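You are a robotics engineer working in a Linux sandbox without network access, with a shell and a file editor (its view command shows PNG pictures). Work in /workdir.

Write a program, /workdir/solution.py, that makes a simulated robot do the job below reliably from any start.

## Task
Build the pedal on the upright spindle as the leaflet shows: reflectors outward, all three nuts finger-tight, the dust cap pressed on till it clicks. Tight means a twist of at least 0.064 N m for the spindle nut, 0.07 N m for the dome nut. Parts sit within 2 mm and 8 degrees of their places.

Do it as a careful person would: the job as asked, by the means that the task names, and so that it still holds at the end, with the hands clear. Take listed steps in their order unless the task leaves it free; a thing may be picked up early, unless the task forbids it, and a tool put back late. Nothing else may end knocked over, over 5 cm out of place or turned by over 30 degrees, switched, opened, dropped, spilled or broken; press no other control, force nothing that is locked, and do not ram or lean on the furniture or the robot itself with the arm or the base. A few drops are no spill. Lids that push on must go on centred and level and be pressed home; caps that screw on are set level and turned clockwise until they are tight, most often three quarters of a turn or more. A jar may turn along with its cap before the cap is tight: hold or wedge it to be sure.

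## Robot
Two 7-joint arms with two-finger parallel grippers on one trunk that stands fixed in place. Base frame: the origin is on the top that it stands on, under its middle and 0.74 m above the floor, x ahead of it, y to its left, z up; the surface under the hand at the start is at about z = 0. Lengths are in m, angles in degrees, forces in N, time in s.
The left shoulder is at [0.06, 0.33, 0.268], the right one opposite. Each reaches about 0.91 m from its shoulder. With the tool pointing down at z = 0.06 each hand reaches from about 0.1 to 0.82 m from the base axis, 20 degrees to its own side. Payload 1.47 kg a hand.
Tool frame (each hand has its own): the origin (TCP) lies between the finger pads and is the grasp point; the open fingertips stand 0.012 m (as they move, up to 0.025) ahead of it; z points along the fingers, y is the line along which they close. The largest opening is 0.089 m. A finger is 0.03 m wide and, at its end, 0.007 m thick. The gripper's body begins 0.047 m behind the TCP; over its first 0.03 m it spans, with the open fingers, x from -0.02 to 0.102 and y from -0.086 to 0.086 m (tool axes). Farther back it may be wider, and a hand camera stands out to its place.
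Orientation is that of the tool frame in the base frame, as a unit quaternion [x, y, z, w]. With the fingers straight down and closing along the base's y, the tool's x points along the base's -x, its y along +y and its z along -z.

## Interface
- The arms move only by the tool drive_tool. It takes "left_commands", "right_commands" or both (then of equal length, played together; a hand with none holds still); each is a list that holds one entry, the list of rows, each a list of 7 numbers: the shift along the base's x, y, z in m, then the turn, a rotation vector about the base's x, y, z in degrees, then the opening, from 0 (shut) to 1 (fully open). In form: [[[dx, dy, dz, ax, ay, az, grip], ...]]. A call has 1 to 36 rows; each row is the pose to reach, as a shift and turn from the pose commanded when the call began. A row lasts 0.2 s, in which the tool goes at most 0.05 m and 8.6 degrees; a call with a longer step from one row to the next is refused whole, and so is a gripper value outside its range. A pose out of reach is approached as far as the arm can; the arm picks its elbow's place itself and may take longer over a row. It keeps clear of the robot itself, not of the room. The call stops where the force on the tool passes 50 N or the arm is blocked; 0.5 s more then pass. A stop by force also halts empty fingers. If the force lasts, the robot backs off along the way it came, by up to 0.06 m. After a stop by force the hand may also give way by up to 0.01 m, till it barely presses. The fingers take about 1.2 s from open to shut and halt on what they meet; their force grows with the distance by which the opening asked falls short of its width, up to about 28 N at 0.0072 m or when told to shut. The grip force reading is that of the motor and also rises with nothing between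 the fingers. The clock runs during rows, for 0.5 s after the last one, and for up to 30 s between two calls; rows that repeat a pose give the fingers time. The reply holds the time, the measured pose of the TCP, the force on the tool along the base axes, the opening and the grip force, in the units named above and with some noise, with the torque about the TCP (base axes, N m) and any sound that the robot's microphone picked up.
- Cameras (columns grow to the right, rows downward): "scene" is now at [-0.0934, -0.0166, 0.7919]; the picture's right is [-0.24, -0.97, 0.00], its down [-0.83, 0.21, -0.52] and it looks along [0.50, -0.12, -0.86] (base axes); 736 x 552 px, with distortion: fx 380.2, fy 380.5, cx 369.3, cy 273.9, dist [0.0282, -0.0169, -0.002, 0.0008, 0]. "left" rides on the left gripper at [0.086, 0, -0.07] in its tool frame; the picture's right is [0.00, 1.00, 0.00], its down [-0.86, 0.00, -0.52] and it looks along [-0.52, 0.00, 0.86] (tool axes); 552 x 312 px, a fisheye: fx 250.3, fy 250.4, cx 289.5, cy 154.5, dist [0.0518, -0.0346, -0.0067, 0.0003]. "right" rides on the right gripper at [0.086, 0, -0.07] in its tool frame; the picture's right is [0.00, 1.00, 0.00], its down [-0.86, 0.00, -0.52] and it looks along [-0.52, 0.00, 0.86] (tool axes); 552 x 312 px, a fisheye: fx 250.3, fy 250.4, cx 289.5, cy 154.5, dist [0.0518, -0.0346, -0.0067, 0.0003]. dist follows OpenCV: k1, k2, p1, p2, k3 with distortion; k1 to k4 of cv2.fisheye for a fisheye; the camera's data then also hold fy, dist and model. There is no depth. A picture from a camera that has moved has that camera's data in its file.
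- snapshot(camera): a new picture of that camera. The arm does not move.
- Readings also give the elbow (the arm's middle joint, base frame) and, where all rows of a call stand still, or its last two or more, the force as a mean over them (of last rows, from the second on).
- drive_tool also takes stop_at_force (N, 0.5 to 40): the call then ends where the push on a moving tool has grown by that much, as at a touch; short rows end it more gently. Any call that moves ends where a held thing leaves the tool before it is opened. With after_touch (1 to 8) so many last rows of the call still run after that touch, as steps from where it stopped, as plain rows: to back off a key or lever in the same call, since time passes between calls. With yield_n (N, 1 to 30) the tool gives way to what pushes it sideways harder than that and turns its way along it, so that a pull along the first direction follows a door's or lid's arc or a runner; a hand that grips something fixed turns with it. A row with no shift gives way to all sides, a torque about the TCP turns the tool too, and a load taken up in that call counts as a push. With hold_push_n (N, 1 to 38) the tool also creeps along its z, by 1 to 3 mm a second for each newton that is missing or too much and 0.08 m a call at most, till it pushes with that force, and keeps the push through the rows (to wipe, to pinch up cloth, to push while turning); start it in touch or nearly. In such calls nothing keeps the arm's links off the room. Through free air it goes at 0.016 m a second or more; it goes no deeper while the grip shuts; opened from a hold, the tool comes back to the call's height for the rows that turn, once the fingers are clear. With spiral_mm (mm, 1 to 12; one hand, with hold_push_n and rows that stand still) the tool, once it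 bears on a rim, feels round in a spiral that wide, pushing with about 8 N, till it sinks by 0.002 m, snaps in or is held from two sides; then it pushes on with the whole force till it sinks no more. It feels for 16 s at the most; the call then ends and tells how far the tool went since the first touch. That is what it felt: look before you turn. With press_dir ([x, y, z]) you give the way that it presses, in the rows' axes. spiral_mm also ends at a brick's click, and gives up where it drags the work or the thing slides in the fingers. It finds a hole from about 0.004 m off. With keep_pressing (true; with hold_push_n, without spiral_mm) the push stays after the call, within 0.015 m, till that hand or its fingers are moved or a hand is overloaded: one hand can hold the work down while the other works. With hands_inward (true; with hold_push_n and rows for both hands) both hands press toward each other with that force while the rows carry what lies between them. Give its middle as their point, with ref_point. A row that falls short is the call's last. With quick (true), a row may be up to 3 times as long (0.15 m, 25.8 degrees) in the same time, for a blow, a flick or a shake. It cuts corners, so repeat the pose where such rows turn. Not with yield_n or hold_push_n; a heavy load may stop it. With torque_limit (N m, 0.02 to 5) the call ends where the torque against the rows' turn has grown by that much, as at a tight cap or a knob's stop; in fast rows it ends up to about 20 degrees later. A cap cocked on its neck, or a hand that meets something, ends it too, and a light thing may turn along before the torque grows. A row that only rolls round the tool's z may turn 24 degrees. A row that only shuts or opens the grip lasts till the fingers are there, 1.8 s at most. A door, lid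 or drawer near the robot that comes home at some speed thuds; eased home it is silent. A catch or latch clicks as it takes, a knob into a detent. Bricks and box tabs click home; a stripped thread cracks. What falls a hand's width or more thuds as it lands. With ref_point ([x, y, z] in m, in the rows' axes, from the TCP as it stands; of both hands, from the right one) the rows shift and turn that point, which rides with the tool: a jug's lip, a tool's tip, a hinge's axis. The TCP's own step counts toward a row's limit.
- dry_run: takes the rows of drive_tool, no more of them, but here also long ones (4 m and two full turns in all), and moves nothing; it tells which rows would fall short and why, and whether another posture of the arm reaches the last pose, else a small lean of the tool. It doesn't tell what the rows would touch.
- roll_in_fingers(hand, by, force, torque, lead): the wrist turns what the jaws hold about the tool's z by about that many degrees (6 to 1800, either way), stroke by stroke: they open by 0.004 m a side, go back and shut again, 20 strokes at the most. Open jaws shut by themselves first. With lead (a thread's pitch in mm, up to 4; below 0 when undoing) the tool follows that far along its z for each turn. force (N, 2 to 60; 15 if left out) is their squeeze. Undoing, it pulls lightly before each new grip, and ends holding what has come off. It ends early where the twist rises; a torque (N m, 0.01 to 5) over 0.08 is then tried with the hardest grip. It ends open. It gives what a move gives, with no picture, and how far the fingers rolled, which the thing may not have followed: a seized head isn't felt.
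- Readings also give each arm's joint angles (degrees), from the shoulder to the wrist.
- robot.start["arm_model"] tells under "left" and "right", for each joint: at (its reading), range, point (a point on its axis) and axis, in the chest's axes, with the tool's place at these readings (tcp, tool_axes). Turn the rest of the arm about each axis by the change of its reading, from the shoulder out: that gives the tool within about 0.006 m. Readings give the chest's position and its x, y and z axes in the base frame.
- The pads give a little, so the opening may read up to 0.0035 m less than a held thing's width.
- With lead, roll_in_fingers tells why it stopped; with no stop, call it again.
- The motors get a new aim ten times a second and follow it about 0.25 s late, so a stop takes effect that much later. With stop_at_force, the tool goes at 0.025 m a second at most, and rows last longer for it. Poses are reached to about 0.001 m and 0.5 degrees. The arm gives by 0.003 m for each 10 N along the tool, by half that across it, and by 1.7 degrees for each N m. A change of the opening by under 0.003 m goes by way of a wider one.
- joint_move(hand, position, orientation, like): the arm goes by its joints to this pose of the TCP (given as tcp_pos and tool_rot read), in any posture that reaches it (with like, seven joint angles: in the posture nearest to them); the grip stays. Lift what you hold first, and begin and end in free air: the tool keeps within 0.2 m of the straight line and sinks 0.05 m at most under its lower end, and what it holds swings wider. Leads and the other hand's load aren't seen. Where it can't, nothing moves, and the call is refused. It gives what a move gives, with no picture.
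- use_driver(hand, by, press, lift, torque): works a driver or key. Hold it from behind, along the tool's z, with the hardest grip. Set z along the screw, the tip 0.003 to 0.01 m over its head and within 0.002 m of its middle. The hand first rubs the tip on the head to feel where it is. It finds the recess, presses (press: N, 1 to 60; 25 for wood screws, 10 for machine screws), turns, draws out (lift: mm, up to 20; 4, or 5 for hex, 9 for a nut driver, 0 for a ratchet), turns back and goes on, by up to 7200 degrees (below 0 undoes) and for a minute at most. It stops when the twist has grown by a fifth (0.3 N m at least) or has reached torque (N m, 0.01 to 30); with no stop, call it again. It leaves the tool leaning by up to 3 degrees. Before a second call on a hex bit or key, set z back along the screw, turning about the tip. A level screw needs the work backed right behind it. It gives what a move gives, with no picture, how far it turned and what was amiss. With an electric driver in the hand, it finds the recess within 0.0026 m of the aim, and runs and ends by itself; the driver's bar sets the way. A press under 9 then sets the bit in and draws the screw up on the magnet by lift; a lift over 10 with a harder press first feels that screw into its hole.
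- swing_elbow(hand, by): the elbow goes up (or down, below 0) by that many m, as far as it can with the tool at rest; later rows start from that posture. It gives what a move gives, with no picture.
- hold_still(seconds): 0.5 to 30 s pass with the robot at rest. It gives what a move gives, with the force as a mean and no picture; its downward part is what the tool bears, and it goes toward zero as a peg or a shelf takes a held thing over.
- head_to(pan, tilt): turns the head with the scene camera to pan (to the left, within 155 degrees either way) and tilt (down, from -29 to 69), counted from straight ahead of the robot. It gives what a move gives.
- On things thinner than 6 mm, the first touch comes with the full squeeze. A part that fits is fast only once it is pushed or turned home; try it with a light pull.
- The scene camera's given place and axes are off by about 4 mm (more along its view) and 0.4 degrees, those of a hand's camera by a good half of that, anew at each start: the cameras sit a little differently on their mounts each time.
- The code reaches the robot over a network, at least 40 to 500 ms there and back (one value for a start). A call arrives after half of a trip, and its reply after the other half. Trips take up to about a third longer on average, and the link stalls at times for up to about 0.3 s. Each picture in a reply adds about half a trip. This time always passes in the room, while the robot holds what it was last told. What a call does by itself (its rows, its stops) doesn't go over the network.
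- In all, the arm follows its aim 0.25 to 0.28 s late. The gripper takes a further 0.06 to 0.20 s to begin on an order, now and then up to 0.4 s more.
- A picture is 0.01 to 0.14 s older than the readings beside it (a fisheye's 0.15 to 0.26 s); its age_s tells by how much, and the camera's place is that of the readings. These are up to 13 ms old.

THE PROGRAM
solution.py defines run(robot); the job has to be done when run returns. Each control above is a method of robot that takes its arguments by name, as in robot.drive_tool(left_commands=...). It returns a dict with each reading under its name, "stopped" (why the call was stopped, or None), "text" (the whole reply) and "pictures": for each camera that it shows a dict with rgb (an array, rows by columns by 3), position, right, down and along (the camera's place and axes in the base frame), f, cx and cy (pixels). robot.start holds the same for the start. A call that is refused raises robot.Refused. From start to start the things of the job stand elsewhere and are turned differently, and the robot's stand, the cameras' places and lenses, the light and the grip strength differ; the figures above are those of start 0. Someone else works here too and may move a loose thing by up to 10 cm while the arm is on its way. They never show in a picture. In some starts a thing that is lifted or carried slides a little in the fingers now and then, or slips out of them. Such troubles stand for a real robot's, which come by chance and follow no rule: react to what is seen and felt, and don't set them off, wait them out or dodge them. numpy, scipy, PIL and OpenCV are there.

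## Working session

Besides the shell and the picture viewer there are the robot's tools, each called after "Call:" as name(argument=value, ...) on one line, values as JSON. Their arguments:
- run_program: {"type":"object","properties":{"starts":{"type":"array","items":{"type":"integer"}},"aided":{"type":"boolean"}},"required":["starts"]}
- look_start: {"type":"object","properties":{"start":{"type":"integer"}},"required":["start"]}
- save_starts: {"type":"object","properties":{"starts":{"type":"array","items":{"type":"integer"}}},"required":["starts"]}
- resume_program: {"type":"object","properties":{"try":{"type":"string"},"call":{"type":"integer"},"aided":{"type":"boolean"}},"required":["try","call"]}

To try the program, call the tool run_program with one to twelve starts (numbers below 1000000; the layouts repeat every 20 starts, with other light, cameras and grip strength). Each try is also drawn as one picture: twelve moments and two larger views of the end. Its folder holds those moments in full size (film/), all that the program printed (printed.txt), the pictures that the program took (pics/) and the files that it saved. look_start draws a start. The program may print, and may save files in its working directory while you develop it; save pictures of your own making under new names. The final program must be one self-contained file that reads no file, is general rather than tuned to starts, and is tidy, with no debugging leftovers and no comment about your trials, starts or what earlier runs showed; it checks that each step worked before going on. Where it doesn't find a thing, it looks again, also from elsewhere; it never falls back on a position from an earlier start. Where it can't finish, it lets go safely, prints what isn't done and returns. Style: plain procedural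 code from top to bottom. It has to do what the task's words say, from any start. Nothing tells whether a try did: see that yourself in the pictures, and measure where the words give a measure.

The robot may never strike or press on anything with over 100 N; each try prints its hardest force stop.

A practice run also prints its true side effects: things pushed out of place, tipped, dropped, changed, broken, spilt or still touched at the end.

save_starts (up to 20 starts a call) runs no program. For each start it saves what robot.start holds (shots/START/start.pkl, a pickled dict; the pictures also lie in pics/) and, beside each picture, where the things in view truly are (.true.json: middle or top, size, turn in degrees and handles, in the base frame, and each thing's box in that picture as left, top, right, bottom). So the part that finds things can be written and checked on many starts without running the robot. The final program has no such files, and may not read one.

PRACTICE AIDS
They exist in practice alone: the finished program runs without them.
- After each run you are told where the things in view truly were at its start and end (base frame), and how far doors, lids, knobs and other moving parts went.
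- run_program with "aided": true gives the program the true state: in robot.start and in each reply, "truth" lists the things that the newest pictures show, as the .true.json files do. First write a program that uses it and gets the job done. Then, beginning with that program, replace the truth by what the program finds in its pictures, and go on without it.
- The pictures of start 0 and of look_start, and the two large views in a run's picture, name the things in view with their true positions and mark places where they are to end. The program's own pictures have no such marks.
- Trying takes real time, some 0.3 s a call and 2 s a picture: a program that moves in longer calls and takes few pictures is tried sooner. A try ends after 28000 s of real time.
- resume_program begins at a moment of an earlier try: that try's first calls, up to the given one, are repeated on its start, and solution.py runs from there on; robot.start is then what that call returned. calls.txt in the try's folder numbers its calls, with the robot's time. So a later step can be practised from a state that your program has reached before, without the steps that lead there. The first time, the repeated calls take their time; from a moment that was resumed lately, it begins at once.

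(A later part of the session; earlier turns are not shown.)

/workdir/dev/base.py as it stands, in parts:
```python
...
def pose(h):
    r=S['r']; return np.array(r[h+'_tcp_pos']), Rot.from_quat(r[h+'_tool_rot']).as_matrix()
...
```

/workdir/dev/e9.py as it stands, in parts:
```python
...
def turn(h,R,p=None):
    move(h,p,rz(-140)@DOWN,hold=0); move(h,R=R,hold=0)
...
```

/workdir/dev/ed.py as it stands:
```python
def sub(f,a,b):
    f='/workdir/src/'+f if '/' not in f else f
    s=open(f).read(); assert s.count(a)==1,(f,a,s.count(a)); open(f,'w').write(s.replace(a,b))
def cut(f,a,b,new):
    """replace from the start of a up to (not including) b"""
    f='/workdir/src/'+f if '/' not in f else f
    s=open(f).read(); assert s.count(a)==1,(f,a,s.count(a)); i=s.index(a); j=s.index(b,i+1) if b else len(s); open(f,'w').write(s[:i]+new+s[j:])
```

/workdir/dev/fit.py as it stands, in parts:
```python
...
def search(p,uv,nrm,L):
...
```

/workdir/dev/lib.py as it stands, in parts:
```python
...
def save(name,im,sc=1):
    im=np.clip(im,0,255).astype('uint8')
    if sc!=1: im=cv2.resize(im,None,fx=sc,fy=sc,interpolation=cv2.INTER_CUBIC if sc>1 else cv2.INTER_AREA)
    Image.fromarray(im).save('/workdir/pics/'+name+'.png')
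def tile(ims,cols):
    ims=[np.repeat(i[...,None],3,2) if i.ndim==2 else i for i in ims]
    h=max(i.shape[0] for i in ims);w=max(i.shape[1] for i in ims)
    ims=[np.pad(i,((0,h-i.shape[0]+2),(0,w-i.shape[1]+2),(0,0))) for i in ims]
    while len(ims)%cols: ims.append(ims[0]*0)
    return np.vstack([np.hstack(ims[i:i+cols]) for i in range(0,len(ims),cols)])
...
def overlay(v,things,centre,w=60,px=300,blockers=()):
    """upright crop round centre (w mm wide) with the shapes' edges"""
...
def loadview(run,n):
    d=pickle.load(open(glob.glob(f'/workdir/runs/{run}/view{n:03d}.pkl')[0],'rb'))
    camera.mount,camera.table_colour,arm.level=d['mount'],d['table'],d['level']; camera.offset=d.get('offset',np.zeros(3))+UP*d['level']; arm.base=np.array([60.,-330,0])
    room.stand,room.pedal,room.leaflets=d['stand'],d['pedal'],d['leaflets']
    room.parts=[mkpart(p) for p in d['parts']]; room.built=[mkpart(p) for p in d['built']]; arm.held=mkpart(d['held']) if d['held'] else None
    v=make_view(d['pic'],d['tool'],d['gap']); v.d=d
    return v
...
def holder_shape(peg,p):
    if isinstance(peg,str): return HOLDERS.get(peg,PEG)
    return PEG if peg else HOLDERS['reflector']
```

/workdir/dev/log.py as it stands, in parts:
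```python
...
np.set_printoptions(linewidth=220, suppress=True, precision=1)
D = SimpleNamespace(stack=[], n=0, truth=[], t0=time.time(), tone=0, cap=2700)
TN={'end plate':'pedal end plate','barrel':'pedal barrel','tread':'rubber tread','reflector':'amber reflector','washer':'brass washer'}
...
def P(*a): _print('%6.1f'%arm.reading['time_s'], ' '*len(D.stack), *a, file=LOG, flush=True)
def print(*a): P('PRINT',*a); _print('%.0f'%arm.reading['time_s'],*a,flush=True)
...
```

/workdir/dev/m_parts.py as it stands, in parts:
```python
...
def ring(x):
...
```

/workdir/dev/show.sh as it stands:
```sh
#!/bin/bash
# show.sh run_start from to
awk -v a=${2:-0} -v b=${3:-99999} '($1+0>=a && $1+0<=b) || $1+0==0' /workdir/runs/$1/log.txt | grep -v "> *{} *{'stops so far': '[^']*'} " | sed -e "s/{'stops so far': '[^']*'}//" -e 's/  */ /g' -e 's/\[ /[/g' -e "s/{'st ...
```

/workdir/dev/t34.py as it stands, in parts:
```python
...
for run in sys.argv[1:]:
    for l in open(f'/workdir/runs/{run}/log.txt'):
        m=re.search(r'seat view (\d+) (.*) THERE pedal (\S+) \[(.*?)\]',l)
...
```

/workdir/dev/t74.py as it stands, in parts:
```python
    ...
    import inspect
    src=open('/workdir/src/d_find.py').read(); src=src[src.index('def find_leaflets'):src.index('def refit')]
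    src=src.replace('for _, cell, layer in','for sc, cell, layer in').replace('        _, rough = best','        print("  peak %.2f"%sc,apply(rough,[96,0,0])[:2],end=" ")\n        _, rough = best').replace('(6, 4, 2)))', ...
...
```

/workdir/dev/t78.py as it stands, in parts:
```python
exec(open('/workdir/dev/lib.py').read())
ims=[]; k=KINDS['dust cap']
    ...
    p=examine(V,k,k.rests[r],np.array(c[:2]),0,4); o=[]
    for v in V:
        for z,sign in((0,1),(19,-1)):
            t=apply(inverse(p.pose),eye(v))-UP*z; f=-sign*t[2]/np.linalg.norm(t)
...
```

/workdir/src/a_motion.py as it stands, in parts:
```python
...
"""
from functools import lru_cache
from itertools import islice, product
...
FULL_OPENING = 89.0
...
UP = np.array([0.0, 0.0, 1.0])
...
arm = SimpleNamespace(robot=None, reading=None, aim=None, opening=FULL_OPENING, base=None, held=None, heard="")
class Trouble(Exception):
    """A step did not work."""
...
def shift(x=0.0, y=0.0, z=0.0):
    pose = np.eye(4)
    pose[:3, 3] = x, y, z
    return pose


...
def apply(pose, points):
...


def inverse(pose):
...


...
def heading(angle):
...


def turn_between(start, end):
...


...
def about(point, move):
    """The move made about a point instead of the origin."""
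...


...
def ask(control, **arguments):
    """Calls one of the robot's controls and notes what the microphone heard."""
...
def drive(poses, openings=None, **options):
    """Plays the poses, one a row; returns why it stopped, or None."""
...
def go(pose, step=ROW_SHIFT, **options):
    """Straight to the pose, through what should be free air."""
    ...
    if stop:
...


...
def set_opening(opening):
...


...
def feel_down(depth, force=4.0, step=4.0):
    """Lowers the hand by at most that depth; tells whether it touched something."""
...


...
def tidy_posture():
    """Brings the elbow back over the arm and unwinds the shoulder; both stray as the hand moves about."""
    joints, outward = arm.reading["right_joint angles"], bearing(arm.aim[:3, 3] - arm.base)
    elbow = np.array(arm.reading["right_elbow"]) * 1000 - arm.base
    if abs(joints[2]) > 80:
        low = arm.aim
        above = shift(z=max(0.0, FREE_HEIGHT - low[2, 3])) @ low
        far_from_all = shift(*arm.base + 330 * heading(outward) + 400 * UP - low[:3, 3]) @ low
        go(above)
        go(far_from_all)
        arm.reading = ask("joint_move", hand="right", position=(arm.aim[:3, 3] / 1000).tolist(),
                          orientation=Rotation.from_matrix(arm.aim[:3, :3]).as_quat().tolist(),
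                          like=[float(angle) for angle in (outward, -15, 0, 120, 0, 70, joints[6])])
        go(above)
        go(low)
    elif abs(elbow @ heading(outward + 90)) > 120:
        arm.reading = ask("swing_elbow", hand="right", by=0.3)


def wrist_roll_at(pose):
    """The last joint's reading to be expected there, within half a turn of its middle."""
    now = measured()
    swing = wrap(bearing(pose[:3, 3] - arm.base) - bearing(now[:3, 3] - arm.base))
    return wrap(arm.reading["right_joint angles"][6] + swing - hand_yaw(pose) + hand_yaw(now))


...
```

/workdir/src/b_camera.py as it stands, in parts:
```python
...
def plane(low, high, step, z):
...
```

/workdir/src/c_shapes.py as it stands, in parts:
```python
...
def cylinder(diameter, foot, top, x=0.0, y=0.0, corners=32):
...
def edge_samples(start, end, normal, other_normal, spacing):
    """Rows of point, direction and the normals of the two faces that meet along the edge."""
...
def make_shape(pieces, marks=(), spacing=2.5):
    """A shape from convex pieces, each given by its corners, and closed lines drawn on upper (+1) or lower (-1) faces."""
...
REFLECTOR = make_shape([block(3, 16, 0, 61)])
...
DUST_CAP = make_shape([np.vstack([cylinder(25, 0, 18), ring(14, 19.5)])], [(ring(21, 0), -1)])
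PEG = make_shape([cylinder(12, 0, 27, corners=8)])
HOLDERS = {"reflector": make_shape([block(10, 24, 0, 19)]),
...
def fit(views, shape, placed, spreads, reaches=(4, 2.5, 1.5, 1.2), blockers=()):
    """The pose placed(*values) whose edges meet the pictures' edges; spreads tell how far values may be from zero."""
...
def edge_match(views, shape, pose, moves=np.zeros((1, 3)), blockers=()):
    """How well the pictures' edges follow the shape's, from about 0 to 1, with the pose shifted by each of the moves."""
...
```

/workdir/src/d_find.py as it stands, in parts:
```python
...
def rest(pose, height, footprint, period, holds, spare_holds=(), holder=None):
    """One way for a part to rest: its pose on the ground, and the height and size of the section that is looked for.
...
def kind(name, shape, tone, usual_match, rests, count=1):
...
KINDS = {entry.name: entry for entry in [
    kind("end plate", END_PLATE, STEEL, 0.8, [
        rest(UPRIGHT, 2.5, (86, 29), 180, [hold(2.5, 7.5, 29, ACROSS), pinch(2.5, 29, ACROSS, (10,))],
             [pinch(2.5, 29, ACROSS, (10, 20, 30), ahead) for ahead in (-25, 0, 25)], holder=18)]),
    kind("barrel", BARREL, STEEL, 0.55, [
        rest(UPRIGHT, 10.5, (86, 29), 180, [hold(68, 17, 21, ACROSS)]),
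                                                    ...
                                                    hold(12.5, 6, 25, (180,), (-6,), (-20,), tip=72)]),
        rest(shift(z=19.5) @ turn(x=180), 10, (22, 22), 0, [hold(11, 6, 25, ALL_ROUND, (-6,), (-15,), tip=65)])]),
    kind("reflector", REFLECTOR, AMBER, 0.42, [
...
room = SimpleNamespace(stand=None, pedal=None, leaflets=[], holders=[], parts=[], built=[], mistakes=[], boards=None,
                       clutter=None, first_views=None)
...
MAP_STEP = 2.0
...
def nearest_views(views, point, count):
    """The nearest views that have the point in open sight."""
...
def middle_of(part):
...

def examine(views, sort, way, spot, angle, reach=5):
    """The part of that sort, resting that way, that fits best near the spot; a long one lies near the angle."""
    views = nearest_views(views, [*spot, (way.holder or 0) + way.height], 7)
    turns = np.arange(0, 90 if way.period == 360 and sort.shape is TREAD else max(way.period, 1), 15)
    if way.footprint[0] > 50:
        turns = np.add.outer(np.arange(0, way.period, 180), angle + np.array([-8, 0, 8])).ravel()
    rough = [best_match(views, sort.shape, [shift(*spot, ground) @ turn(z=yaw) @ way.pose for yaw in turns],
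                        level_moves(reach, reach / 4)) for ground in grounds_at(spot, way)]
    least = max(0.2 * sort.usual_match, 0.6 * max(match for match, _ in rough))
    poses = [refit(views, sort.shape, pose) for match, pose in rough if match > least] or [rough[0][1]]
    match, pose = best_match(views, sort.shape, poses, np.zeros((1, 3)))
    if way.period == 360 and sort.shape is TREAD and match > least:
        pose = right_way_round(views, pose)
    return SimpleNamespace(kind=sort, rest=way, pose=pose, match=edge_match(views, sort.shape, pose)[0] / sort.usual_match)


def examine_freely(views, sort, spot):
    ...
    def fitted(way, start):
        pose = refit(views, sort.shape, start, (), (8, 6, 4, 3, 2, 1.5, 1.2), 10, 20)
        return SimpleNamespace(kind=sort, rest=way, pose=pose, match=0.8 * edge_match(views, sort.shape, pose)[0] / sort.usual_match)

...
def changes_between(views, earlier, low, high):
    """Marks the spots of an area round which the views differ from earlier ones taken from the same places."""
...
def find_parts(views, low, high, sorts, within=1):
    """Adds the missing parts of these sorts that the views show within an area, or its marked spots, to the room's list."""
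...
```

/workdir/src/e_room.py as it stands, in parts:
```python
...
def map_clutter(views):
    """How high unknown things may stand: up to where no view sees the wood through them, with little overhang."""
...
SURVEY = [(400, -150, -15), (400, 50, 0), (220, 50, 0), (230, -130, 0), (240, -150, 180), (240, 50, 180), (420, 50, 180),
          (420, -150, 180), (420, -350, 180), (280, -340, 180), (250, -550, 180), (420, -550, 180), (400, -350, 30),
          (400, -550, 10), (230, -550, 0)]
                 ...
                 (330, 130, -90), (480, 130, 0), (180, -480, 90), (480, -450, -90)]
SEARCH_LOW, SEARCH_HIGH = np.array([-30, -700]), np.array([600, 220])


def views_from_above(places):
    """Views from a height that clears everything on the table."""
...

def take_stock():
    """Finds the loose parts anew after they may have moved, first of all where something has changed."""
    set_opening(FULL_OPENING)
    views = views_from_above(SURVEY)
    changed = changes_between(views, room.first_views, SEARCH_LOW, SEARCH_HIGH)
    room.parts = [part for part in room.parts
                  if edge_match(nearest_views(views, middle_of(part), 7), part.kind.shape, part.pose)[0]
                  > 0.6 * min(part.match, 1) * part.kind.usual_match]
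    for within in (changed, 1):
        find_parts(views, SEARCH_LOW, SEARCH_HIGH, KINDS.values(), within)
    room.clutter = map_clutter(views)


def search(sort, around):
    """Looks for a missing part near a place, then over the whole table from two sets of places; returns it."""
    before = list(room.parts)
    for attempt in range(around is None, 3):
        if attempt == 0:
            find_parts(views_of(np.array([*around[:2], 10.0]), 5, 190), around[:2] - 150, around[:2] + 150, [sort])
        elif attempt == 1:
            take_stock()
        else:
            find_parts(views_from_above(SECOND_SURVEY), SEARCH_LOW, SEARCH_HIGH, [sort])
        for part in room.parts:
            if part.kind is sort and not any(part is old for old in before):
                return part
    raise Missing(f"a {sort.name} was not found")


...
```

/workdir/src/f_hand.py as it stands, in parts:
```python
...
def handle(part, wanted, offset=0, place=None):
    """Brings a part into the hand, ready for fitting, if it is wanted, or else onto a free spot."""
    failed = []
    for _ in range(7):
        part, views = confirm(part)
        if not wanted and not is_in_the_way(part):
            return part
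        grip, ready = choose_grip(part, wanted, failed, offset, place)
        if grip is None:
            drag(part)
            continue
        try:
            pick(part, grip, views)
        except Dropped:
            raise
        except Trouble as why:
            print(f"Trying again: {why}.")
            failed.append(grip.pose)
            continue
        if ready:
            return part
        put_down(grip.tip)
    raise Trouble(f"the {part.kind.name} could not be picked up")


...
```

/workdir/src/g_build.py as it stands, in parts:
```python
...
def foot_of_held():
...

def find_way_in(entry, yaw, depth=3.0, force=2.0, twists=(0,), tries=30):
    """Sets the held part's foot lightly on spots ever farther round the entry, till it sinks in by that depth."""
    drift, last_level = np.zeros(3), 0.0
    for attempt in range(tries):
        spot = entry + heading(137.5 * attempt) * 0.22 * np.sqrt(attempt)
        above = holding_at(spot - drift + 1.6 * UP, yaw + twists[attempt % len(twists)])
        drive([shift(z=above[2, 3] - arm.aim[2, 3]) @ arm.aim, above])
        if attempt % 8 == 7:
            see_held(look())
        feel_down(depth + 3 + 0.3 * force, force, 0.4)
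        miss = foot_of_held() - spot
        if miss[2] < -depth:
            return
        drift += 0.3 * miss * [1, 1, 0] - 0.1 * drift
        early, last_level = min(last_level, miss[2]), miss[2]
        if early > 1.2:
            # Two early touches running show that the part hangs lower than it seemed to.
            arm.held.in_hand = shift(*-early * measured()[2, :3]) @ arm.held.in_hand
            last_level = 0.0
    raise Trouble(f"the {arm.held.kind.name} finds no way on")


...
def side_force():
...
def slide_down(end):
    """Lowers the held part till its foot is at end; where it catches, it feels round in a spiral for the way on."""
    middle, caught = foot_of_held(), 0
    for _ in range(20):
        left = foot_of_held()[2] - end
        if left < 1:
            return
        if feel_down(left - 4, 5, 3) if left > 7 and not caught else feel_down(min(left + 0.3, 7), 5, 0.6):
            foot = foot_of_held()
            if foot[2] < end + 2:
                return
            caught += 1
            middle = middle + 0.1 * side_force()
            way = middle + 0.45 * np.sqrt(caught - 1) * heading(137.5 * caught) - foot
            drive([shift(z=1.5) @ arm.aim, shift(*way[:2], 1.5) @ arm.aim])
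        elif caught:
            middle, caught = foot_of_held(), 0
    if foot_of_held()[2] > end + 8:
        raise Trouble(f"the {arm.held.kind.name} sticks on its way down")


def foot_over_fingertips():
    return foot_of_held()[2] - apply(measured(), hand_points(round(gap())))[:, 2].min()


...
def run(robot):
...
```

```bash
cd /workdir; export OMP_NUM_THREADS=1 OPENBLAS_NUM_THREADS=1; python3 - <<'E'
s=open('/workdir/dev/t78.py').read()
i=s.index("    for v in V:\n        for z,sign")
s=s[:i]+'''    P=p.pose if r else p.pose@shift(z=19.5)@turn(x=180)
    for Q in [P]+([P@shift(z=19.5)@turn(x=180)] if r==1 else []):
      o=[]
      for d,z in((21,0),(22,0),(17,2),(17,3),(17,4),(18,3),(18,4),(16,3),(16,4),(17,5),(17,15),(17,17)):
        sh=SimpleNamespace(edges=np.array([e for a,b in zip(ring(d,z),np.roll(ring(d,z),-1,0)) for e in edge_samples(a,b,-UP,-UP,2.5)]),solids=[])
        o.append('%5.2f'%edge_match(V,sh,Q)[0])
      print(run[:11],r,' '.join(o))
    ims.append(overlay(V[0],[],c,44,150)*1.6)
save('pv',tile(ims,7))
'''
open('/workdir/dev/t79.py','w').write(s)
E
python3 dev/t79.py
```

```text
035_start13 1  0.37  0.42  0.19  0.05 -0.07  0.02 -0.06  0.09 -0.06 -0.04 -0.07 -0.07
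035_start13 1  0.21  0.20  0.14  0.14  0.03  0.13  0.03  0.15  0.05 -0.05 -0.07 -0.03
035_start13 2  0.43  0.46  0.36  0.46  0.46  0.36  0.34  0.43  0.46  0.39 -0.05 -0.07
035_start13 2  0.36  0.44  0.26  0.34  0.45  0.38  0.36  0.27  0.43  0.46  0.01 -0.02
035_start13 0  0.28  0.43  0.00  0.05  0.10  0.10  0.13  0.01  0.06  0.11  0.09  0.06
021_start0 0  0.24  0.40 -0.01 -0.01  0.00 -0.00  0.05  0.00 -0.00  0.05  0.00 -0.03
021_start1 0  0.32  0.43 -0.00 -0.02 -0.02 -0.01  0.01 -0.01 -0.01  0.01  0.03 -0.00
025_start2 0  0.35  0.46  0.16  0.18  0.19  0.24  0.25  0.12  0.13  0.20  0.33  0.37
030_start12 0  0.29  0.44  0.01  0.01  0.02  0.05  0.06 -0.02 -0.01  0.04  0.06  0.05
030_start19 0  0.42  0.47  0.07  0.11  0.14  0.16  0.16  0.07  0.13  0.13  0.07  0.10
031_start5 0  0.39  0.49  0.21  0.21  0.24  0.26  0.31  0.17  0.19  0.27  0.19  0.21
031_start7 0  0.17  0.29  0.06  0.04  0.02  0.03  0.05  0.05  0.04  0.06 -0.02 -0.03
033_start9 0  0.32  0.43  0.12  0.13  0.18  0.17  0.20  0.10  0.14  0.20  0.13  0.11
033_start6 0  0.21  0.31  0.02  0.02 -0.00  0.01  0.01  0.01  0.01  0.01  0.01 -0.02
033_start3 0  0.37  0.45  0.11  0.16  0.19  0.22  0.24  0.11  0.14  0.19  0.05  0.08
```

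```bash
cd /workdir; export OMP_NUM_THREADS=1 OPENBLAS_NUM_THREADS=1; cat > dev/t80.py <<'E'
exec(open('/workdir/dev/lib.py').read())
ims=[]
import re
for run in ('035_start8','035_start11'):
  for l in open(f'runs/{run}/log.txt'):
    m=re.search(r'held view (\d+)',l)
    if not m: continue
    v=loadview(run,int(m.group(1))); h=arm.held
    if h.kind.name!='reflector' or h.gap<10: continue
    ts=[np.array(t['centre'])*1000 for t in v.d['truth'] if 'refl' in t['name']]
    o=''
    for sp in (0.3,1,3):
        pose=fit([v],REFLECTOR,lambda x,y,z,*s:v.tool@shift(x,y,z)@about(h.point,turn(*s))@h.in_hand,[.15,.15,.15,.2,sp,.5],(2.5,1.5,1.2))
        c=apply(pose,[0,0,30.5]); t=min(ts,key=lambda t:np.linalg.norm(t-c))
        o+=' | %.1f %.2f %s'%(turn_between(h.in_hand,inverse(v.tool)@pose)[1],edge_match([v],REFLECTOR,pose)[0],(t-c).round(1))
    print(run,m.group(1),o); ims.append(v.rgb)
save('pv',tile(ims[:4],2))
E
python3 dev/t80.py; dev/show.sh 035_start8 2560 2900 160 | grep -v "swing\|dry" | tail -22
```

```text
035_start8 237  | -0.2 0.69 [0.8 0.3 0.1] | -1.5 0.70 [0.8 0.3 0.7] | -1.8 0.70 [0.8 0.3 0.8]
035_start8 238  | -0.1 0.44 [-0.1  0.3  0.3] | -0.6 0.46 [-0.1  0.1  0.3] | -0.9 0.46 [-0.1 -0.   0.3]
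035_start8 239  | -0.1 0.50 [ 0.  -0.1  0. ] | -1.1 0.50 [ 0.  -0.5 -0. ] | -1.5 0.50 [ 0.  -0.6 -0. ]
035_start8 240  | 0.2 0.62 [-0.4 -1.2 -0.1] | 0.8 0.61 [-0.4 -1.  -0.2] | 1.1 0.61 [-0.4 -0.9 -0.2]
035_start8 272  | 0.0 0.49 [ 0.   0.2 -0.2] | 1.1 0.54 [-0.   0.2 -0.3] | 2.6 0.48 [ 0.2  0.3 -0.1]
035_start8 305  | -0.0 0.36 [-0.2  5.8  0.3] | -0.3 0.37 [-0.2  5.8  0.4] | -4.9 0.38 [-0.2  6.1  2.3]
035_start8 306  | -0.1 0.44 [-3.6  4.9  0.6] | -0.8 0.44 [-3.6  4.9  0.9] | -3.4 0.45 [-3.6  5.1  2. ]
035_start8 314  | -0.0 0.70 [-0.2 -0.4  0.6] | -0.2 0.70 [-0.2 -0.4  0.7] | -0.2 0.70 [-0.2 -0.4  0.7]
035_start8 315  | -0.0 0.44 [ 0.6  1.1 -0.5] | -0.9 0.46 [ 0.6  0.8 -0.5] | -1.6 0.48 [ 0.6  0.5 -0.5]
035_start8 316  | -0.1 0.47 [0.4 0.2 0.1] | -1.9 0.55 [ 0.4 -0.6 -0.1] | -2.8 0.57 [ 0.3 -0.9 -0. ]
035_start11 188  | 0.0 0.43 [-0.5 -0.5 -0.2] | 0.0 0.43 [-0.5 -0.5 -0.2] | 0.1 0.43 [-0.5 -0.5 -0.2]
035_start11 189  | -0.0 0.48 [ 0.5 -0.5 -0.7] | -0.1 0.48 [ 0.5 -0.5 -0.7] | -0.0 0.48 [ 0.5 -0.5 -0.7]
035_start11 205  | 0.0 0.70 [-0.2  0.4 -0.4] | 0.0 0.70 [-0.2  0.4 -0.4] | 0.1 0.70 [-0.2  0.4 -0.4]
035_start11 231  | -0.2 0.70 [ 0.9 -0.1  0.6] | -0.7 0.69 [ 1.  -0.1  0.8] | -0.8 0.68 [ 1.  -0.1  0.9]
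035_start11 232  | -0.1 0.67 [0.3 0.4 0. ] | -0.5 0.67 [0.4 0.4 0.2] | -0.9 0.67 [0.4 0.4 0.3]
035_start11 237  | -0.1 0.68 [ 0.6 -0.7 -0.2] | -0.6 0.69 [ 0.6 -0.7 -0.1] | -0.7 0.69 [ 0.7 -0.7  0. ]
035_start11 238  | -0.0 0.63 [ 0.1 -0.3 -0.2] | -0.4 0.64 [ 0.1 -0.2 -0.2] | -0.6 0.64 [ 0.1 -0.1 -0.2]
035_start11 239  | -0.0 0.63 [ 0.3  0.2 -0.1] | -0.2 0.64 [ 0.3  0.2 -0.1] | -0.3 0.64 [ 0.3  0.3 -0.1]
2736.3 > joint_move {'position': [0.3431303759871907, -0.15813287038225868, 0.3997889655594466], 'orientation': [0.7668178437118593, 0.6418643738382808, -0.0005
2753.2 seat view 307 tread THERE pedal 85.4 [0.2 0.7] match 0.86 tone 2.22 raised -0.5 turned 2.1 off [-0.5 -0.1] tb [-0.8 0.8 -0.1] yaw -93.0 tilt 180
2769.6 close reflector views 310 n 3 [165.7 29.1 1.5] yaw -28 L tilt 0 match 1.74 tb [0.3 -0.1 0.5] yaw -149.0 tilt 90
2769.6 grip yaw -60 lean 45 point [-14. 0. 22.] roll -50 clear [6, 6]
2792.0 > f2 row 6 z 29.3 side [-0.6 -0.3] F [-0.2, 0.7, 0.6] T [-0.03, 0.03, 0.02] gap 25.3 
2797.5 held view 314 0.70 d [0. 0.5 0.1] rot [-0.1 -0. 0.6] foot [151. 54.8 21. ] tb [-0.2 -0.4 0.6] yaw 30.0 tilt 90
2797.5 picked gap 15.9 lean [2.8 -0.6] foot [151. 54.8 21. ] tb [-0.2 -0.4 0.6] yaw 30.0 tilt 90
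2807.3 held view 315 0.44 d [-0.1 -0. -0.1] rot [0. -0. -0.] foot [344.5 -165.2 153. ] tb [0.6 1.1 -0.5] yaw -94.0 tilt 180
2810.3 held view 316 0.47 d [-0.2 0.4 -0.1] rot [-0.1 -0.1 0.4] foot [346.6 -165.2 114.4] tb [0.4 0.2 0.1] yaw -94.0 tilt 180
2816.0 > f2.0 row 11 z 167.9 side [-0.6 0. ] F [-0.6, 0.0, 0.1] T [-0.01, 0.0, -0.02] gap 15.9 foot [345.5 -166.1 108.1] tb [0.5 0.1 -0.6] yaw -93.0 tilt 180
2819.7 > f2.0 row 9 z 167.9 side [0.3 -0.4] F [0.1, 0.5, -0.6] T [-0.02, -0.03, 0.02] gap 15.9 foot [347. -165.8 108. ] tb [0. 0.8 -0.5] yaw -93.0 tilt 180
2825.0 in [-0.7 -0.7 -5.2] foot [344.7 -166.9 102.9] tb [0.3 0.9 -0.4] yaw -93.0 tilt 180
2828.3 slid foot [345.8 -166.4 95.7] tb [0.2 0.4 -0.2] yaw -93.0 tilt 180
2841.2 seat view 317 reflector THERE pedal 85.7 [0. 1.2] match 0.99 tone 2.29 raised -0.3 turned 1.4 off [0.4 0.1] tb [-0.3 0.3 -0.5] yaw -92.0 tilt 180
2841.2 fit_end_plate
2853.9 seat view 319 tread THERE pedal 85.3 [-0.2 0.7] match 1.04 tone 2.06 raised -0.2 turned 1.0 off [-0.2 -0.1] tb [-0.1 -0.3 -0.3] yaw 86.0 tilt 180
2868.1 seat view 322 tread THERE pedal 85.5 [0. 0.8] match 0.96 tone 2.15 raised -0.1 turned 2.6 off [-0.7 0.1] tb [0.1 0.5 -0.4] yaw -92.0 tilt 180
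2882.3 close end plate views 325 n 3 [316.1 -258. 19.2] yaw 71 tilt 0 match 0.98 tb [-0.1 0. -0.2] yaw -109.0 tilt 0
2882.3 grip yaw 71 lean 0 point [0. 0. 17.2] roll 106 clear [6, 6]
2896.6 shut gap 28.8 z 39.1 28.0
2899.9 held view 329 0.44 d [-0.3 0. -0.2] rot [-0. -0.1 0. ] foot [317.5 -258.6 42.2] tb [0.5 0.6 -0.5] yaw -109.0 tilt 1
2899.9 picked gap 28.8 lean [-0. 0.] foot [317.5 -258.6 42.2] tb [0.5 0.6 -0.5] yaw -109.0 tilt 1
```

View /workdir/pics/pv.png

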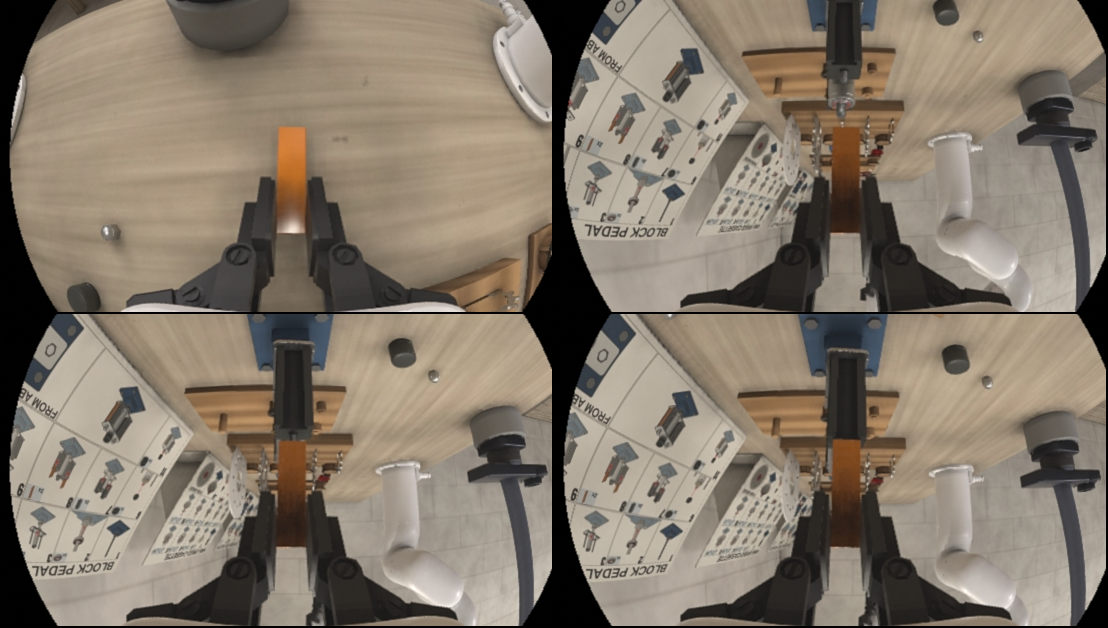

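```bash
cd /workdir; export OMP_NUM_THREADS=1 OPENBLAS_NUM_THREADS=1; python3 - <<'E'
exec(open('/workdir/dev/ed.py').read())
sub('a_motion.py','from functools import lru_cache','from contextlib import suppress\nfrom functools import lru_cache')
cut('a_motion.py','        arm.reading = ask("joint_move"','def wrist_roll_at','''        with suppress(Trouble):
            arm.reading = ask("joint_move", hand="right", position=(arm.aim[:3, 3] / 1000).tolist(),
                              orientation=Rotation.from_matrix(arm.aim[:3, :3]).as_quat().tolist(),
                              like=[float(angle) for angle in (outward, -15, 0, 120, 0, 70, joints[6])])
        go(above)
        go(low)
    elif abs(elbow @ heading(outward + 90)) > 120:
        with suppress(Trouble):
            arm.reading = ask("swing_elbow", hand="right", by=0.3)


''')
sub('c_shapes.py','PEG = make_shape','''CAP_MOUTH = SimpleNamespace(edges=make_shape([cylinder(25, 4, 5)], [(ring(16.3, 4), -1)]).edges[-32:], solids=[])
CAP_UPSIDE_DOWN = shift(z=19.5) @ turn(x=180)
PEG = make_shape''')
sub('d_find.py','rest(shift(z=19.5) @ turn(x=180), 10','rest(CAP_UPSIDE_DOWN, 10')
sub('d_find.py','def examine(views','''def match_of(views, sort, pose):
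    """How well a part at the pose fits the views, about 1 where it is right; a cap's hollow tells which end is up."""
    match = edge_match(views, sort.shape, pose)[0] / sort.usual_match
    if sort.shape is DUST_CAP and abs(pose[2, 2]) > 0.8:
        upside_down = pose[2, 2] < 0
        if upside_down != (edge_match(views, CAP_MOUTH, pose if upside_down else pose @ CAP_UPSIDE_DOWN)[0] > 0.33):
            return 0.75 * match
    return match


def examine(views''')
sub('d_find.py','match=edge_match(views, sort.shape, pose)[0] / sort.usual_match)','match=match_of(views, sort, pose))')
sub('d_find.py','match=0.8 * edge_match(views, sort.shape, pose)[0] / sort.usual_match)','match=0.8 * match_of(views, sort, pose))')
cut('e_room.py','def take_stock','def search','''def round_stand(reach):
    """Marks the spots of the searched area within that reach of the spindle."""
    return np.linalg.norm(plane(SEARCH_LOW, SEARCH_HIGH, MAP_STEP, 0) - room.stand[:3, 3], axis=-1) < reach


def is_still_there(part, views, changed):
    """Whether the views show the part where it was; less is asked where nothing seems to have changed."""
    middle = middle_of(part)
    cell = ((middle[:2] - SEARCH_LOW) / MAP_STEP).astype(int).clip(0, np.array(changed.shape) - 1)
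    match = edge_match(nearest_views(views, middle, 7), part.kind.shape, part.pose)[0] / part.kind.usual_match
    return match > (0.6 if changed[tuple(cell)] else 0.3) * min(part.match, 1)


def take_stock():
    """Finds the loose parts anew after they may have moved, first of all where something has changed."""
    set_opening(FULL_OPENING)
    views = views_from_above(SURVEY)
    changed = changes_between(views, room.first_views, SEARCH_LOW, SEARCH_HIGH)
    room.parts = [part for part in room.parts if is_still_there(part, views, changed)]
    for within in (changed, round_stand(KIT_REACH)):
        find_parts(views, SEARCH_LOW, SEARCH_HIGH, KINDS.values(), within)
    room.clutter = map_clutter(views)


''')
sub('e_room.py','SEARCH_LOW, SEARCH_HIGH, [sort])','SEARCH_LOW, SEARCH_HIGH, [sort], round_stand(KIT_REACH + 100))')
sub('e_room.py','np.array([600, 220])\n','np.array([600, 220])\nKIT_REACH = 370.0\n')
sub('f_hand.py','    for _ in range(7):\n        part, views = confirm','    for _ in range(10):\n        part, views = confirm')
sub('g_build.py','twists=(0,), tries=30)','twists=(0,), tries=70)')
sub('g_build.py','0.22 * np.sqrt(attempt)','0.22 * np.sqrt(attempt % 35)')
cut('g_build.py','    middle, caught = foot_of_held(), 0\n    for _ in range(20):','def foot_over_fingertips','''    middle, caught = foot_of_held(), 0
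    for _ in range(50):
        left = foot_of_held()[2] - end
        if left < 1:
            return
        if feel_down(left - 4, 5, 3) if left > 7 and not caught else feel_down(min(left + 0.3, 7), 5, 0.6):
            foot = foot_of_held()
            caught += 1
            if foot[2] < end + (8 if caught > 12 else 2):
                return
            middle = middle + 0.1 * side_force()
            way = middle + 0.45 * np.sqrt((caught - 1) % 12) * heading(137.5 * caught) - foot
            drive([shift(z=1.5) @ arm.aim, shift(*way[:2], 1.5) @ arm.aim])
        elif caught:
            middle, caught = foot_of_held(), 0
    raise Trouble(f"the {arm.held.kind.name} sticks on its way down")


''')
sub('dev/log.py','cap=2700','cap=3600')
E
cat dev/mk.sh; dev/mk.sh dev/log.py; (python3 dev/t60.py 035_start10:26 035_start10:100 035_start13:26 035_start8 035_start11 > /tmp/a.txt 2>&1 & python3 dev/mock.py | tail -4; wait); cat /tmp/a.txt; cp -r src bak/src_036
```

```text
#!/bin/bash
# mk.sh [extra files...]  -> solution.py
cd /workdir; cat src/*.py "$@" > solution.py; python3 -c "import solution" && wc -l solution.py; rm -rf __pycache__
2348 solution.py
1452 Trying again: the pedal doesn't stay square to the stand.
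1455 Not done: dust cap, because the dust cap could not be fitted.
1458 END real 15 cpu 15
1458 calls 1458
035_start10 26 2s  | large bearing r0 1.26 d0 t0 MISSING []
035_start10 100 31s  | barrel r1 0.74 d1 t93 | reflector r0 0.97 d0 t0 MISSING []
035_start13 26 2s  | large bearing r0 1.27 d0 t0 MISSING []
035_start8 35 3s  | barrel r0 1.02 d0 t0 MISSING []
035_start8 73 4s  | tread r1 1.21 d0 t90 MISSING []
035_start8 152 1s  | reflector r0 0.92 d14 t0 MISSING []
035_start11 44 30s  | barrel r1 0.55 d1 t88 MISSING []
035_start11 113 1s  | tread r0 1.02 d0 t180 MISSING []
035_start11 154 3s  | reflector r1 1.60 d1 t90 MISSING []
```

```bash
cd /workdir; (setsid nohup sh -c 'sleep 200; for i in 1 2 3; do top -b -n1 | head -16; sleep 300; done' > /tmp/top.txt 2>&1 &)
```

```text
(no output)
```

Call:
run_program(starts=[4,10,14,15], aided=true)

```text
start 4: the program ran to its end; ended at 1916 s after 1354 calls; force stops 0; side effects: none; picture: runs/036_start4/film.png
truly, at the start (base frame, m): large bearing middle [0.286, 0.009, 0.025], turned -90.0 degrees; pedal barrel middle [0.421, -0.196, 0.042], turned -92.0 degrees; small bearing middle [0.286, -0.059, 0.025], turned -90.0 degrees; brass washer middle [0.346, 0.009, 0.023], turned -90.0 degrees; pedal end plate middle [0.228, -0.341, 0.019], turned -86.0 degrees; rubber tread middle [0.471, -0.416, 0.031], turned 33.0 degrees; amber reflector middle [0.284, -0.369, 0.041], turned 4.0 degrees; rubber tread middle [0.252, -0.18, 0.031], turned -49.0 degrees; amber reflector middle [0.28, -0.305, 0.041], turned 4.0 degrees; spindle nut middle [0.346, -0.059, 0.025], turned -90.0 degrees; dust cap middle [0.173, -0.103, 0.01], turned 151.0 degrees; dome nut middle [0.319, -0.123, 0.007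], turned 27.0 degrees; dome nut middle [0.185, -0.175, 0.007], turned 55.0 degrees; peg board middle [0.26, -0.339, 0.012], turned -86.0 degrees; shiny twenty-eight-tooth sprocket middle [0.403, 0.11, 0.065], turned -90.0 degrees; spoke guard middle [0.451, 0.11, 0.077], turned -90.0 degrees
truly, at the end (base frame, m): large bearing middle [0.348, -0.179, 0.039], turned -103.0 degrees; pedal barrel middle [0.348, -0.179, 0.078], turned -91.0 degrees; small bearing middle [0.348, -0.18, 0.118], turned -125.0 degrees; pedal end plate middle [0.348, -0.18, 0.109], turned -90.0 degrees; rubber tread middle [0.348, -0.209, 0.077], turned -92.0 degrees; amber reflector middle [0.348, -0.217, 0.076], turned 88.0 degrees; rubber tread middle [0.349, -0.15, 0.077], turned 87.0 degrees; amber reflector middle [0.349, -0.142, 0.076], turned 87.0 degrees; dust cap middle [0.348, -0.179, 0.126], turned 177.0 degrees; dome nut middle [0.349, -0.15, 0.117], turned -74.0 degrees; dome nut middle [0.348, -0.208, 0.117], turned -75.0 degrees; leaflet middle [0.596, -0.171, 0.133], turned -92.0 degrees; peg board middle [0.358, -0.025, 0.019], turned -90.0 degrees; lockring middle [0.253, 0.4, 0.007], turned -90.0 degrees; peg board middle [0.258, -0.338, 0.012], turned -86.0 degrees; peg board middle [0.353, 0.488, 0.015], turned -90.0 degrees
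970 Trying again: the reflector slipped out of the fingers.
1912 The pedal is built.
1916 END real 1387 cpu 45

start 10: the program ran to its end; ended at 1898 s after 1239 calls; force stops 0; side effects: none; picture: runs/036_start10/film.png
truly, at the start (base frame, m): large bearing middle [0.095, 0.058, 0.025], turned -80.0 degrees; pedal barrel middle [0.339, 0.019, 0.042], turned 35.0 degrees; small bearing middle [0.108, -0.009, 0.025], turned -80.0 degrees; brass washer middle [0.154, 0.069, 0.023], turned -80.0 degrees; pedal end plate middle [0.221, -0.277, 0.019], turned -91.0 degrees; rubber tread middle [0.386, -0.08, 0.031], turned -107.0 degrees; amber reflector middle [0.274, -0.31, 0.041], turned -1.0 degrees; rubber tread middle [0.073, -0.189, 0.031], turned 9.0 degrees; amber reflector middle [0.275, -0.246, 0.041], turned -1.0 degrees; spindle nut middle [0.167, 0.002, 0.025], turned -80.0 degrees; dust cap middle [0.333, -0.09, 0.01], turned -53.0 degrees; dome nut middle [0.147, -0.099, 0.007], turned 155.0 degrees; dome nut middle [0.392, -0.128, 0.007], turned -121.0 degrees; spoke guard middle [0.351, 0.21, 0.077], turned -90.0 degrees; shiny twenty-eight-tooth sprocket middle [0.303, 0.21, 0.065], turned -90.0 degrees; leaflet middle [0.53, -0.056, 0.133], turned -92.0 degrees
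truly, at the end (base frame, m): large bearing middle [0.248, -0.08, 0.039], turned -102.0 degrees; pedal barrel middle [0.248, -0.079, 0.078], turned 90.0 degrees; small bearing middle [0.248, -0.08, 0.118], turned 145.0 degrees; brass washer middle [0.248, -0.08, 0.122], turned -96.0 degrees; pedal end plate middle [0.248, -0.079, 0.109], turned 90.0 degrees; rubber tread middle [0.248, -0.051, 0.077], turned 90.0 degrees; amber reflector middle [0.248, -0.042, 0.076], turned 90.0 degrees; rubber tread middle [0.248, -0.108, 0.077], turned -89.0 degrees; amber reflector middle [0.248, -0.117, 0.076], turned 91.0 degrees; spindle nut middle [0.248, -0.08, 0.126], turned -104.0 degrees; dust cap middle [0.248, -0.08, 0.127], turned 6.0 degrees; dome nut middle [0.248, -0.108, 0.117], turned -134.0 degrees; dome nut middle [0.248, -0.05, 0.117], turned -136.0 degrees; peg board middle [0.172, 0.038, 0.019], turned -80.0 degrees; sprocket spacer middle [0.221, 0.332, 0.027], turned -90.0 degrees; sprocket spacer middle [0.285, 0.332, 0.027], turned -90.0 degrees
1109 Trying again: the end plate slipped out of the fingers.
1893 The pedal is built.
1898 END real 1335 cpu 42

start 14: the program ran to its end; ended at 1331 s after 1074 calls; force stops 0; side effects: none; picture: runs/036_start14/film.png
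truly, at the start (base frame, m): large bearing middle [0.281, 0.106, 0.025], turned -95.0 degrees; pedal barrel middle [0.179, -0.145, 0.042], turned 5.0 degrees; small bearing middle [0.275, 0.038, 0.025], turned -95.0 degrees; brass washer middle [0.34, 0.101, 0.023], turned -95.0 degrees; pedal end plate middle [0.338, -0.238, 0.019], turned -92.0 degrees; rubber tread middle [0.234, -0.339, 0.031], turned -68.0 degrees; amber reflector middle [0.391, -0.273, 0.041], turned -2.0 degrees; rubber tread middle [0.158, 0.002, 0.031], turned 55.0 degrees; amber reflector middle [0.394, -0.209, 0.041], turned -2.0 degrees; spindle nut middle [0.335, 0.033, 0.025], turned -95.0 degrees; dust cap middle [0.5, -0.358, 0.01], turned -127.0 degrees; dome nut middle [0.388, -0.241, 0.017], turned 131.0 degrees; dome nut middle [0.194, -0.216, 0.007], turned 74.0 degrees; peg board middle [0.37, -0.24, 0.012], turned -92.0 degrees; spoke guard middle [0.451, 0.21, 0.077], turned -90.0 degrees; shiny twenty-eight-tooth sprocket middle [0.403, 0.21, 0.065], turned -90.0 degrees
truly, at the end (base frame, m): large bearing middle [0.348, -0.08, 0.039], turned -126.0 degrees; pedal barrel middle [0.348, -0.08, 0.078], turned -93.0 degrees; small bearing middle [0.348, -0.08, 0.118], turned -102.0 degrees; brass washer middle [0.348, -0.08, 0.122], turned -98.0 degrees; pedal end plate middle [0.345, -0.08, 0.119], turned 76.0 degrees; rubber tread middle [0.35, -0.052, 0.077], turned 87.0 degrees; amber reflector middle [0.351, -0.043, 0.076], turned 87.0 degrees; rubber tread middle [0.347, -0.11, 0.077], turned -91.0 degrees; amber reflector middle [0.347, -0.119, 0.076], turned 89.0 degrees; spindle nut middle [0.348, -0.08, 0.126], turned -105.0 degrees; dust cap middle [0.5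, -0.358, 0.01], turned -127.0 degrees; dome nut middle [0.386, -0.242, 0.017], turned 131.0 degrees; dome nut middle [0.194, -0.216, 0.007], turned 74.0 degrees; leaflet middle [0.591, -0.068, 0.133], turned -91.0 degrees; peg board middle [0.349, 0.065, 0.019], turned -95.0 degrees; peg board middle [0.368, -0.24, 0.012], turned -92.0 degrees
1107 Trying again: the end plate doesn't go down to its seat.
1292 Trying again: a end plate was not found.
1325 Not done: end plate, dome nut, dome nut, dust cap, because a end plate was not found.
1331 END real 948 cpu 70

start 15: the program ran to its end; ended at 1580 s after 1168 calls; force stops 0; side effects: none; picture: runs/036_start15/film.png
truly, at the start (base frame, m): large bearing middle [0.286, 0.109, 0.025], turned -90.0 degrees; pedal barrel middle [0.45, -0.059, 0.042], turned 79.0 degrees; small bearing middle [0.286, 0.041, 0.025], turned -90.0 degrees; brass washer middle [0.346, 0.109, 0.023], turned -90.0 degrees; pedal end plate middle [0.227, -0.254, 0.019], turned -70.0 degrees; rubber tread middle [0.42, -0.263, 0.031], turned 137.0 degrees; amber reflector middle [0.289, -0.266, 0.041], turned 20.0 degrees; rubber tread middle [0.41, -0.355, 0.031], turned 154.0 degrees; amber reflector middle [0.267, -0.206, 0.041], turned 20.0 degrees; spindle nut middle [0.346, 0.041, 0.025], turned -90.0 degrees; dust cap middle [0.157, 0.031, 0.01], turned 78.0 degrees; dome nut middle [0.374, -0.028, 0.006], turned -4.0 degrees; spoke guard middle [0.451, 0.21, 0.077], turned -90.0 degrees; shiny twenty-eight-tooth sprocket middle [0.403, 0.21, 0.065], turned -90.0 degrees; shiny twenty-tooth sprocket middle [0.306, 0.21, 0.049], turned -90.0 degrees; shiny sixteen-tooth sprocket middle [0.354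, 0.21, 0.041], turned -90.0 degrees
truly, at the end (base frame, m): large bearing middle [0.348, -0.08, 0.039], turned -115.0 degrees; pedal barrel middle [0.348, -0.081, 0.078], turned 79.0 degrees; small bearing middle [0.348, -0.08, 0.118], turned -135.0 degrees; brass washer middle [0.348, -0.08, 0.122], turned -130.0 degrees; pedal end plate middle [0.347, -0.08, 0.109], turned 79.0 degrees; rubber tread middle [0.353, -0.052, 0.077], turned 79.0 degrees; amber reflector middle [0.341, -0.118, 0.076], turned 79.0 degrees; rubber tread middle [0.342, -0.109, 0.077], turned -99.0 degrees; amber reflector middle [0.355, -0.044, 0.076], turned 79.0 degrees; spindle nut middle [0.348, -0.08, 0.126], turned -105.0 degrees; dust cap middle [0.157, 0.031, 0.01], turned 78.0 degrees; dome nut middle [0.19, -0.11, 0.007], turned 60.0 degrees; dome nut middle [0.353, -0.052, 0.117], turned 94.0 degrees; peg board middle [0.257, -0.244, 0.012], turned -70.0 degrees; axle end cap middle [0.253, 0.42, 0.01], turned -90.0 degrees; sprocket spacer middle [0.257, 0.332, 0.027], turned -90.0 degrees
1521 Trying again: the hand finds no place to look from.
1528 Trying again: the hand finds no place to look from.
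1535 Trying again: the hand finds no place to look from.
1542 Trying again: the hand finds no place to look from.
1550 Trying again: the hand finds no place to look from.
1557 Trying again: the hand finds no place to look from.
1564 Trying again: the hand finds no place to look from.
1571 Not done: dome nut, dust cap, because the dome nut could not be fitted.
1580 END real 1104 cpu 38
```

```bash
cd /workdir; head -16 /tmp/top.txt | cut -c1-100; dev/show.sh 036_start14 1030 1340 170 | grep -v "swing\|mount\|end plate [0-9-]* [0-9-]* [0-9.]* *;" | head -60; echo; dev/show.sh 036_start15 1480 1530 230 | awk '/dry/{n++; if(n>5)next} {print}' | head -30
```

```text
bash: line 40: setsid: command not found
1073.0 dust cap 499 -358 1.00 ; dome nut 387 -240 0.96 ; dome nut 193 -216 0.90 
1073.0 push_down
1101.5 > f4 row 18 z 147.3 side [-0.6 0.8] F [-0.3, 0.8, 1.3] T [0.03, -0.03, -0.01] gap 22.7 
1104.1 > {'hold_push_n': 10} z 146.1 side [1.6 0.9] F [0.3, -0.1, 8.4] T [0.05, -0.07, -0.01] gap 23.3 
1106.9 pushed 10.2
1106.9 PRINT Trying again: the end plate doesn't go down to its seat.
1106.9 free_hand
1115.6 seat view 145 end plate ABSENT pedal -92.8 [0.3 -1. ] match 0.28 tone 1.78 raised 11.0 turned -0.8 off [-0.7 0.6] tb [-3.6 0.3 -1.8] yaw 76.0 tilt 18
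1130.1 seat view 147 end plate ABSENT pedal -93.2 [0.2 -0.9] match 0.25 tone 1.78 raised 10.6 turned -0.8 off [-0.3 0.5] tb [-3.3 0.5 -1.3] yaw 76.0 tilt 18
1130.1 fit_end_plate
1139.5 seat view 151 tread THERE pedal -92.4 [0.8 -0.5] match 0.65 tone 2.37 raised -0.3 turned 0.9 off [-0.3 -0.1] tb [-0. -0.7 -0.3] yaw -91.0 tilt 0
1151.4 seat view 154 tread ABSENT pedal -92.0 [0.3 -0.5] match 0.44 tone 2.37 raised 0.2 turned -177.6 off [-0. -0.1] tb [1.2 -0.4 -0.6] yaw 87.0 tilt 0
1151.4 search
1151.4 take_stock
1214.9 dust cap 499 -358 1.00 ; dome nut 387 -240 0.96 ; dome nut 193 -216 0.90 
1292.0 TROUBLE a end plate was not found
1292.0 PRINT Trying again: a end plate was not found.
1292.0 free_hand
1310.7 seat view 182 end plate ABSENT pedal -93.5 [1. -0.7] match 0.22 tone 2.37 raised 4.7 turned -0.9 off [-0.2 -0.3] tb [-3.2 0.4 4.6] yaw 76.0 tilt 18
1324.9 seat view 184 end plate ABSENT pedal -93.3 [0. -0.8] match 0.22 tone 2.37 raised 10.6 turned -0.2 off [-0.9 0.3] tb [-3. -0.2 -1.3] yaw 76.0 tilt 18
1324.9 PRINT Not done: end plate, dome nut, dome nut, dust cap, because a end plate was not found.
1324.9 free_hand
1331.2 PRINT END real 948 cpu 70

1492.1 close dome nut views 158 n 3 [220.2 -93.7 5.5] yaw -158 L tilt 0 match 1.21 tb [-0.2 -0.3 0.5] yaw 31.0 tilt 90
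1492.1 grip yaw -59 lean 0 point [-12. 0. 20.9] roll -81 clear [6, 6]
1505.5 shut gap 12.6 z 27.0 22.2
1508.8 held view 162 0.43 d [-0.1 0. -0.1] rot [0. 0. -0.] foot [223.5 -99.3 25.8] tb [-0.1 -0.3 0.2] yaw 31.0 tilt 90
1508.8 picked gap 12.6 lean [0. 0.] foot [223.5 -99.3 25.8] tb [-0.1 -0.3 0.2] yaw 31.0 tilt 90
1508.8 put_down 58
1514.1 held view 163 0.34 d [0.1 -0. 0.1] rot [0. -0. -0.] foot [188.6 -109.3 23.1] tb [0.1 -0.7 -0.7] yaw 57.0 tilt 32
1518.7 > f2.5 row 8 z 29.9 side [0. 0.2] F [0.9, 0.2, 1.2] T [0.0, 0.0, -0.02] gap 12.6 foot [188.9 -108.6 3.2] tb [-0.1 -0.4 -0.8] yaw 56.0 tilt 32
1521.0 dry: row 4, 5, 6, 7, 8, 9, 10 (row 4: the arm would meet the robot's body; short by 0.0 m and 3.0 degrees; another posture of the arm r
1521.0 dry: row 3, 4, 5, 6, 7, 8, 9, 10, 11, 12, 13, 14 (row 3: the arm would meet the robot's body; short by 0.0 m and 7.0 degrees; another p
1521.0 dry: row 3, 4, 5, 6, 7, 8, 9, 10, 11 (row 3: the arm would meet the robot's body; short by 0.001 m and 5.0 degrees; another posture of 
1521.0 dry: row 3, 4, 5, 6, 7, 8, 9, 10, 11, 12, 13 (row 3: the arm would meet the robot's body; short by 0.001 m and 6.0 degrees; another pos
1521.0 dry: row 3, 4, 5, 6, 7, 8, 9, 10, 11, 12, 13, 14, 15 (row 3: the arm would meet the robot's body; short by 0.001 m and 8.0 degrees; ano
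1521.0 TROUBLE the hand finds no place to look from
1521.0 PRINT Trying again: the hand finds no place to look from.
1521.0 free_hand
1528.2 fit_dome_nut
1528.2 TROUBLE the hand finds no place to look from
1528.2 PRINT Trying again: the hand finds no place to look from.
1528.2 free_hand
```

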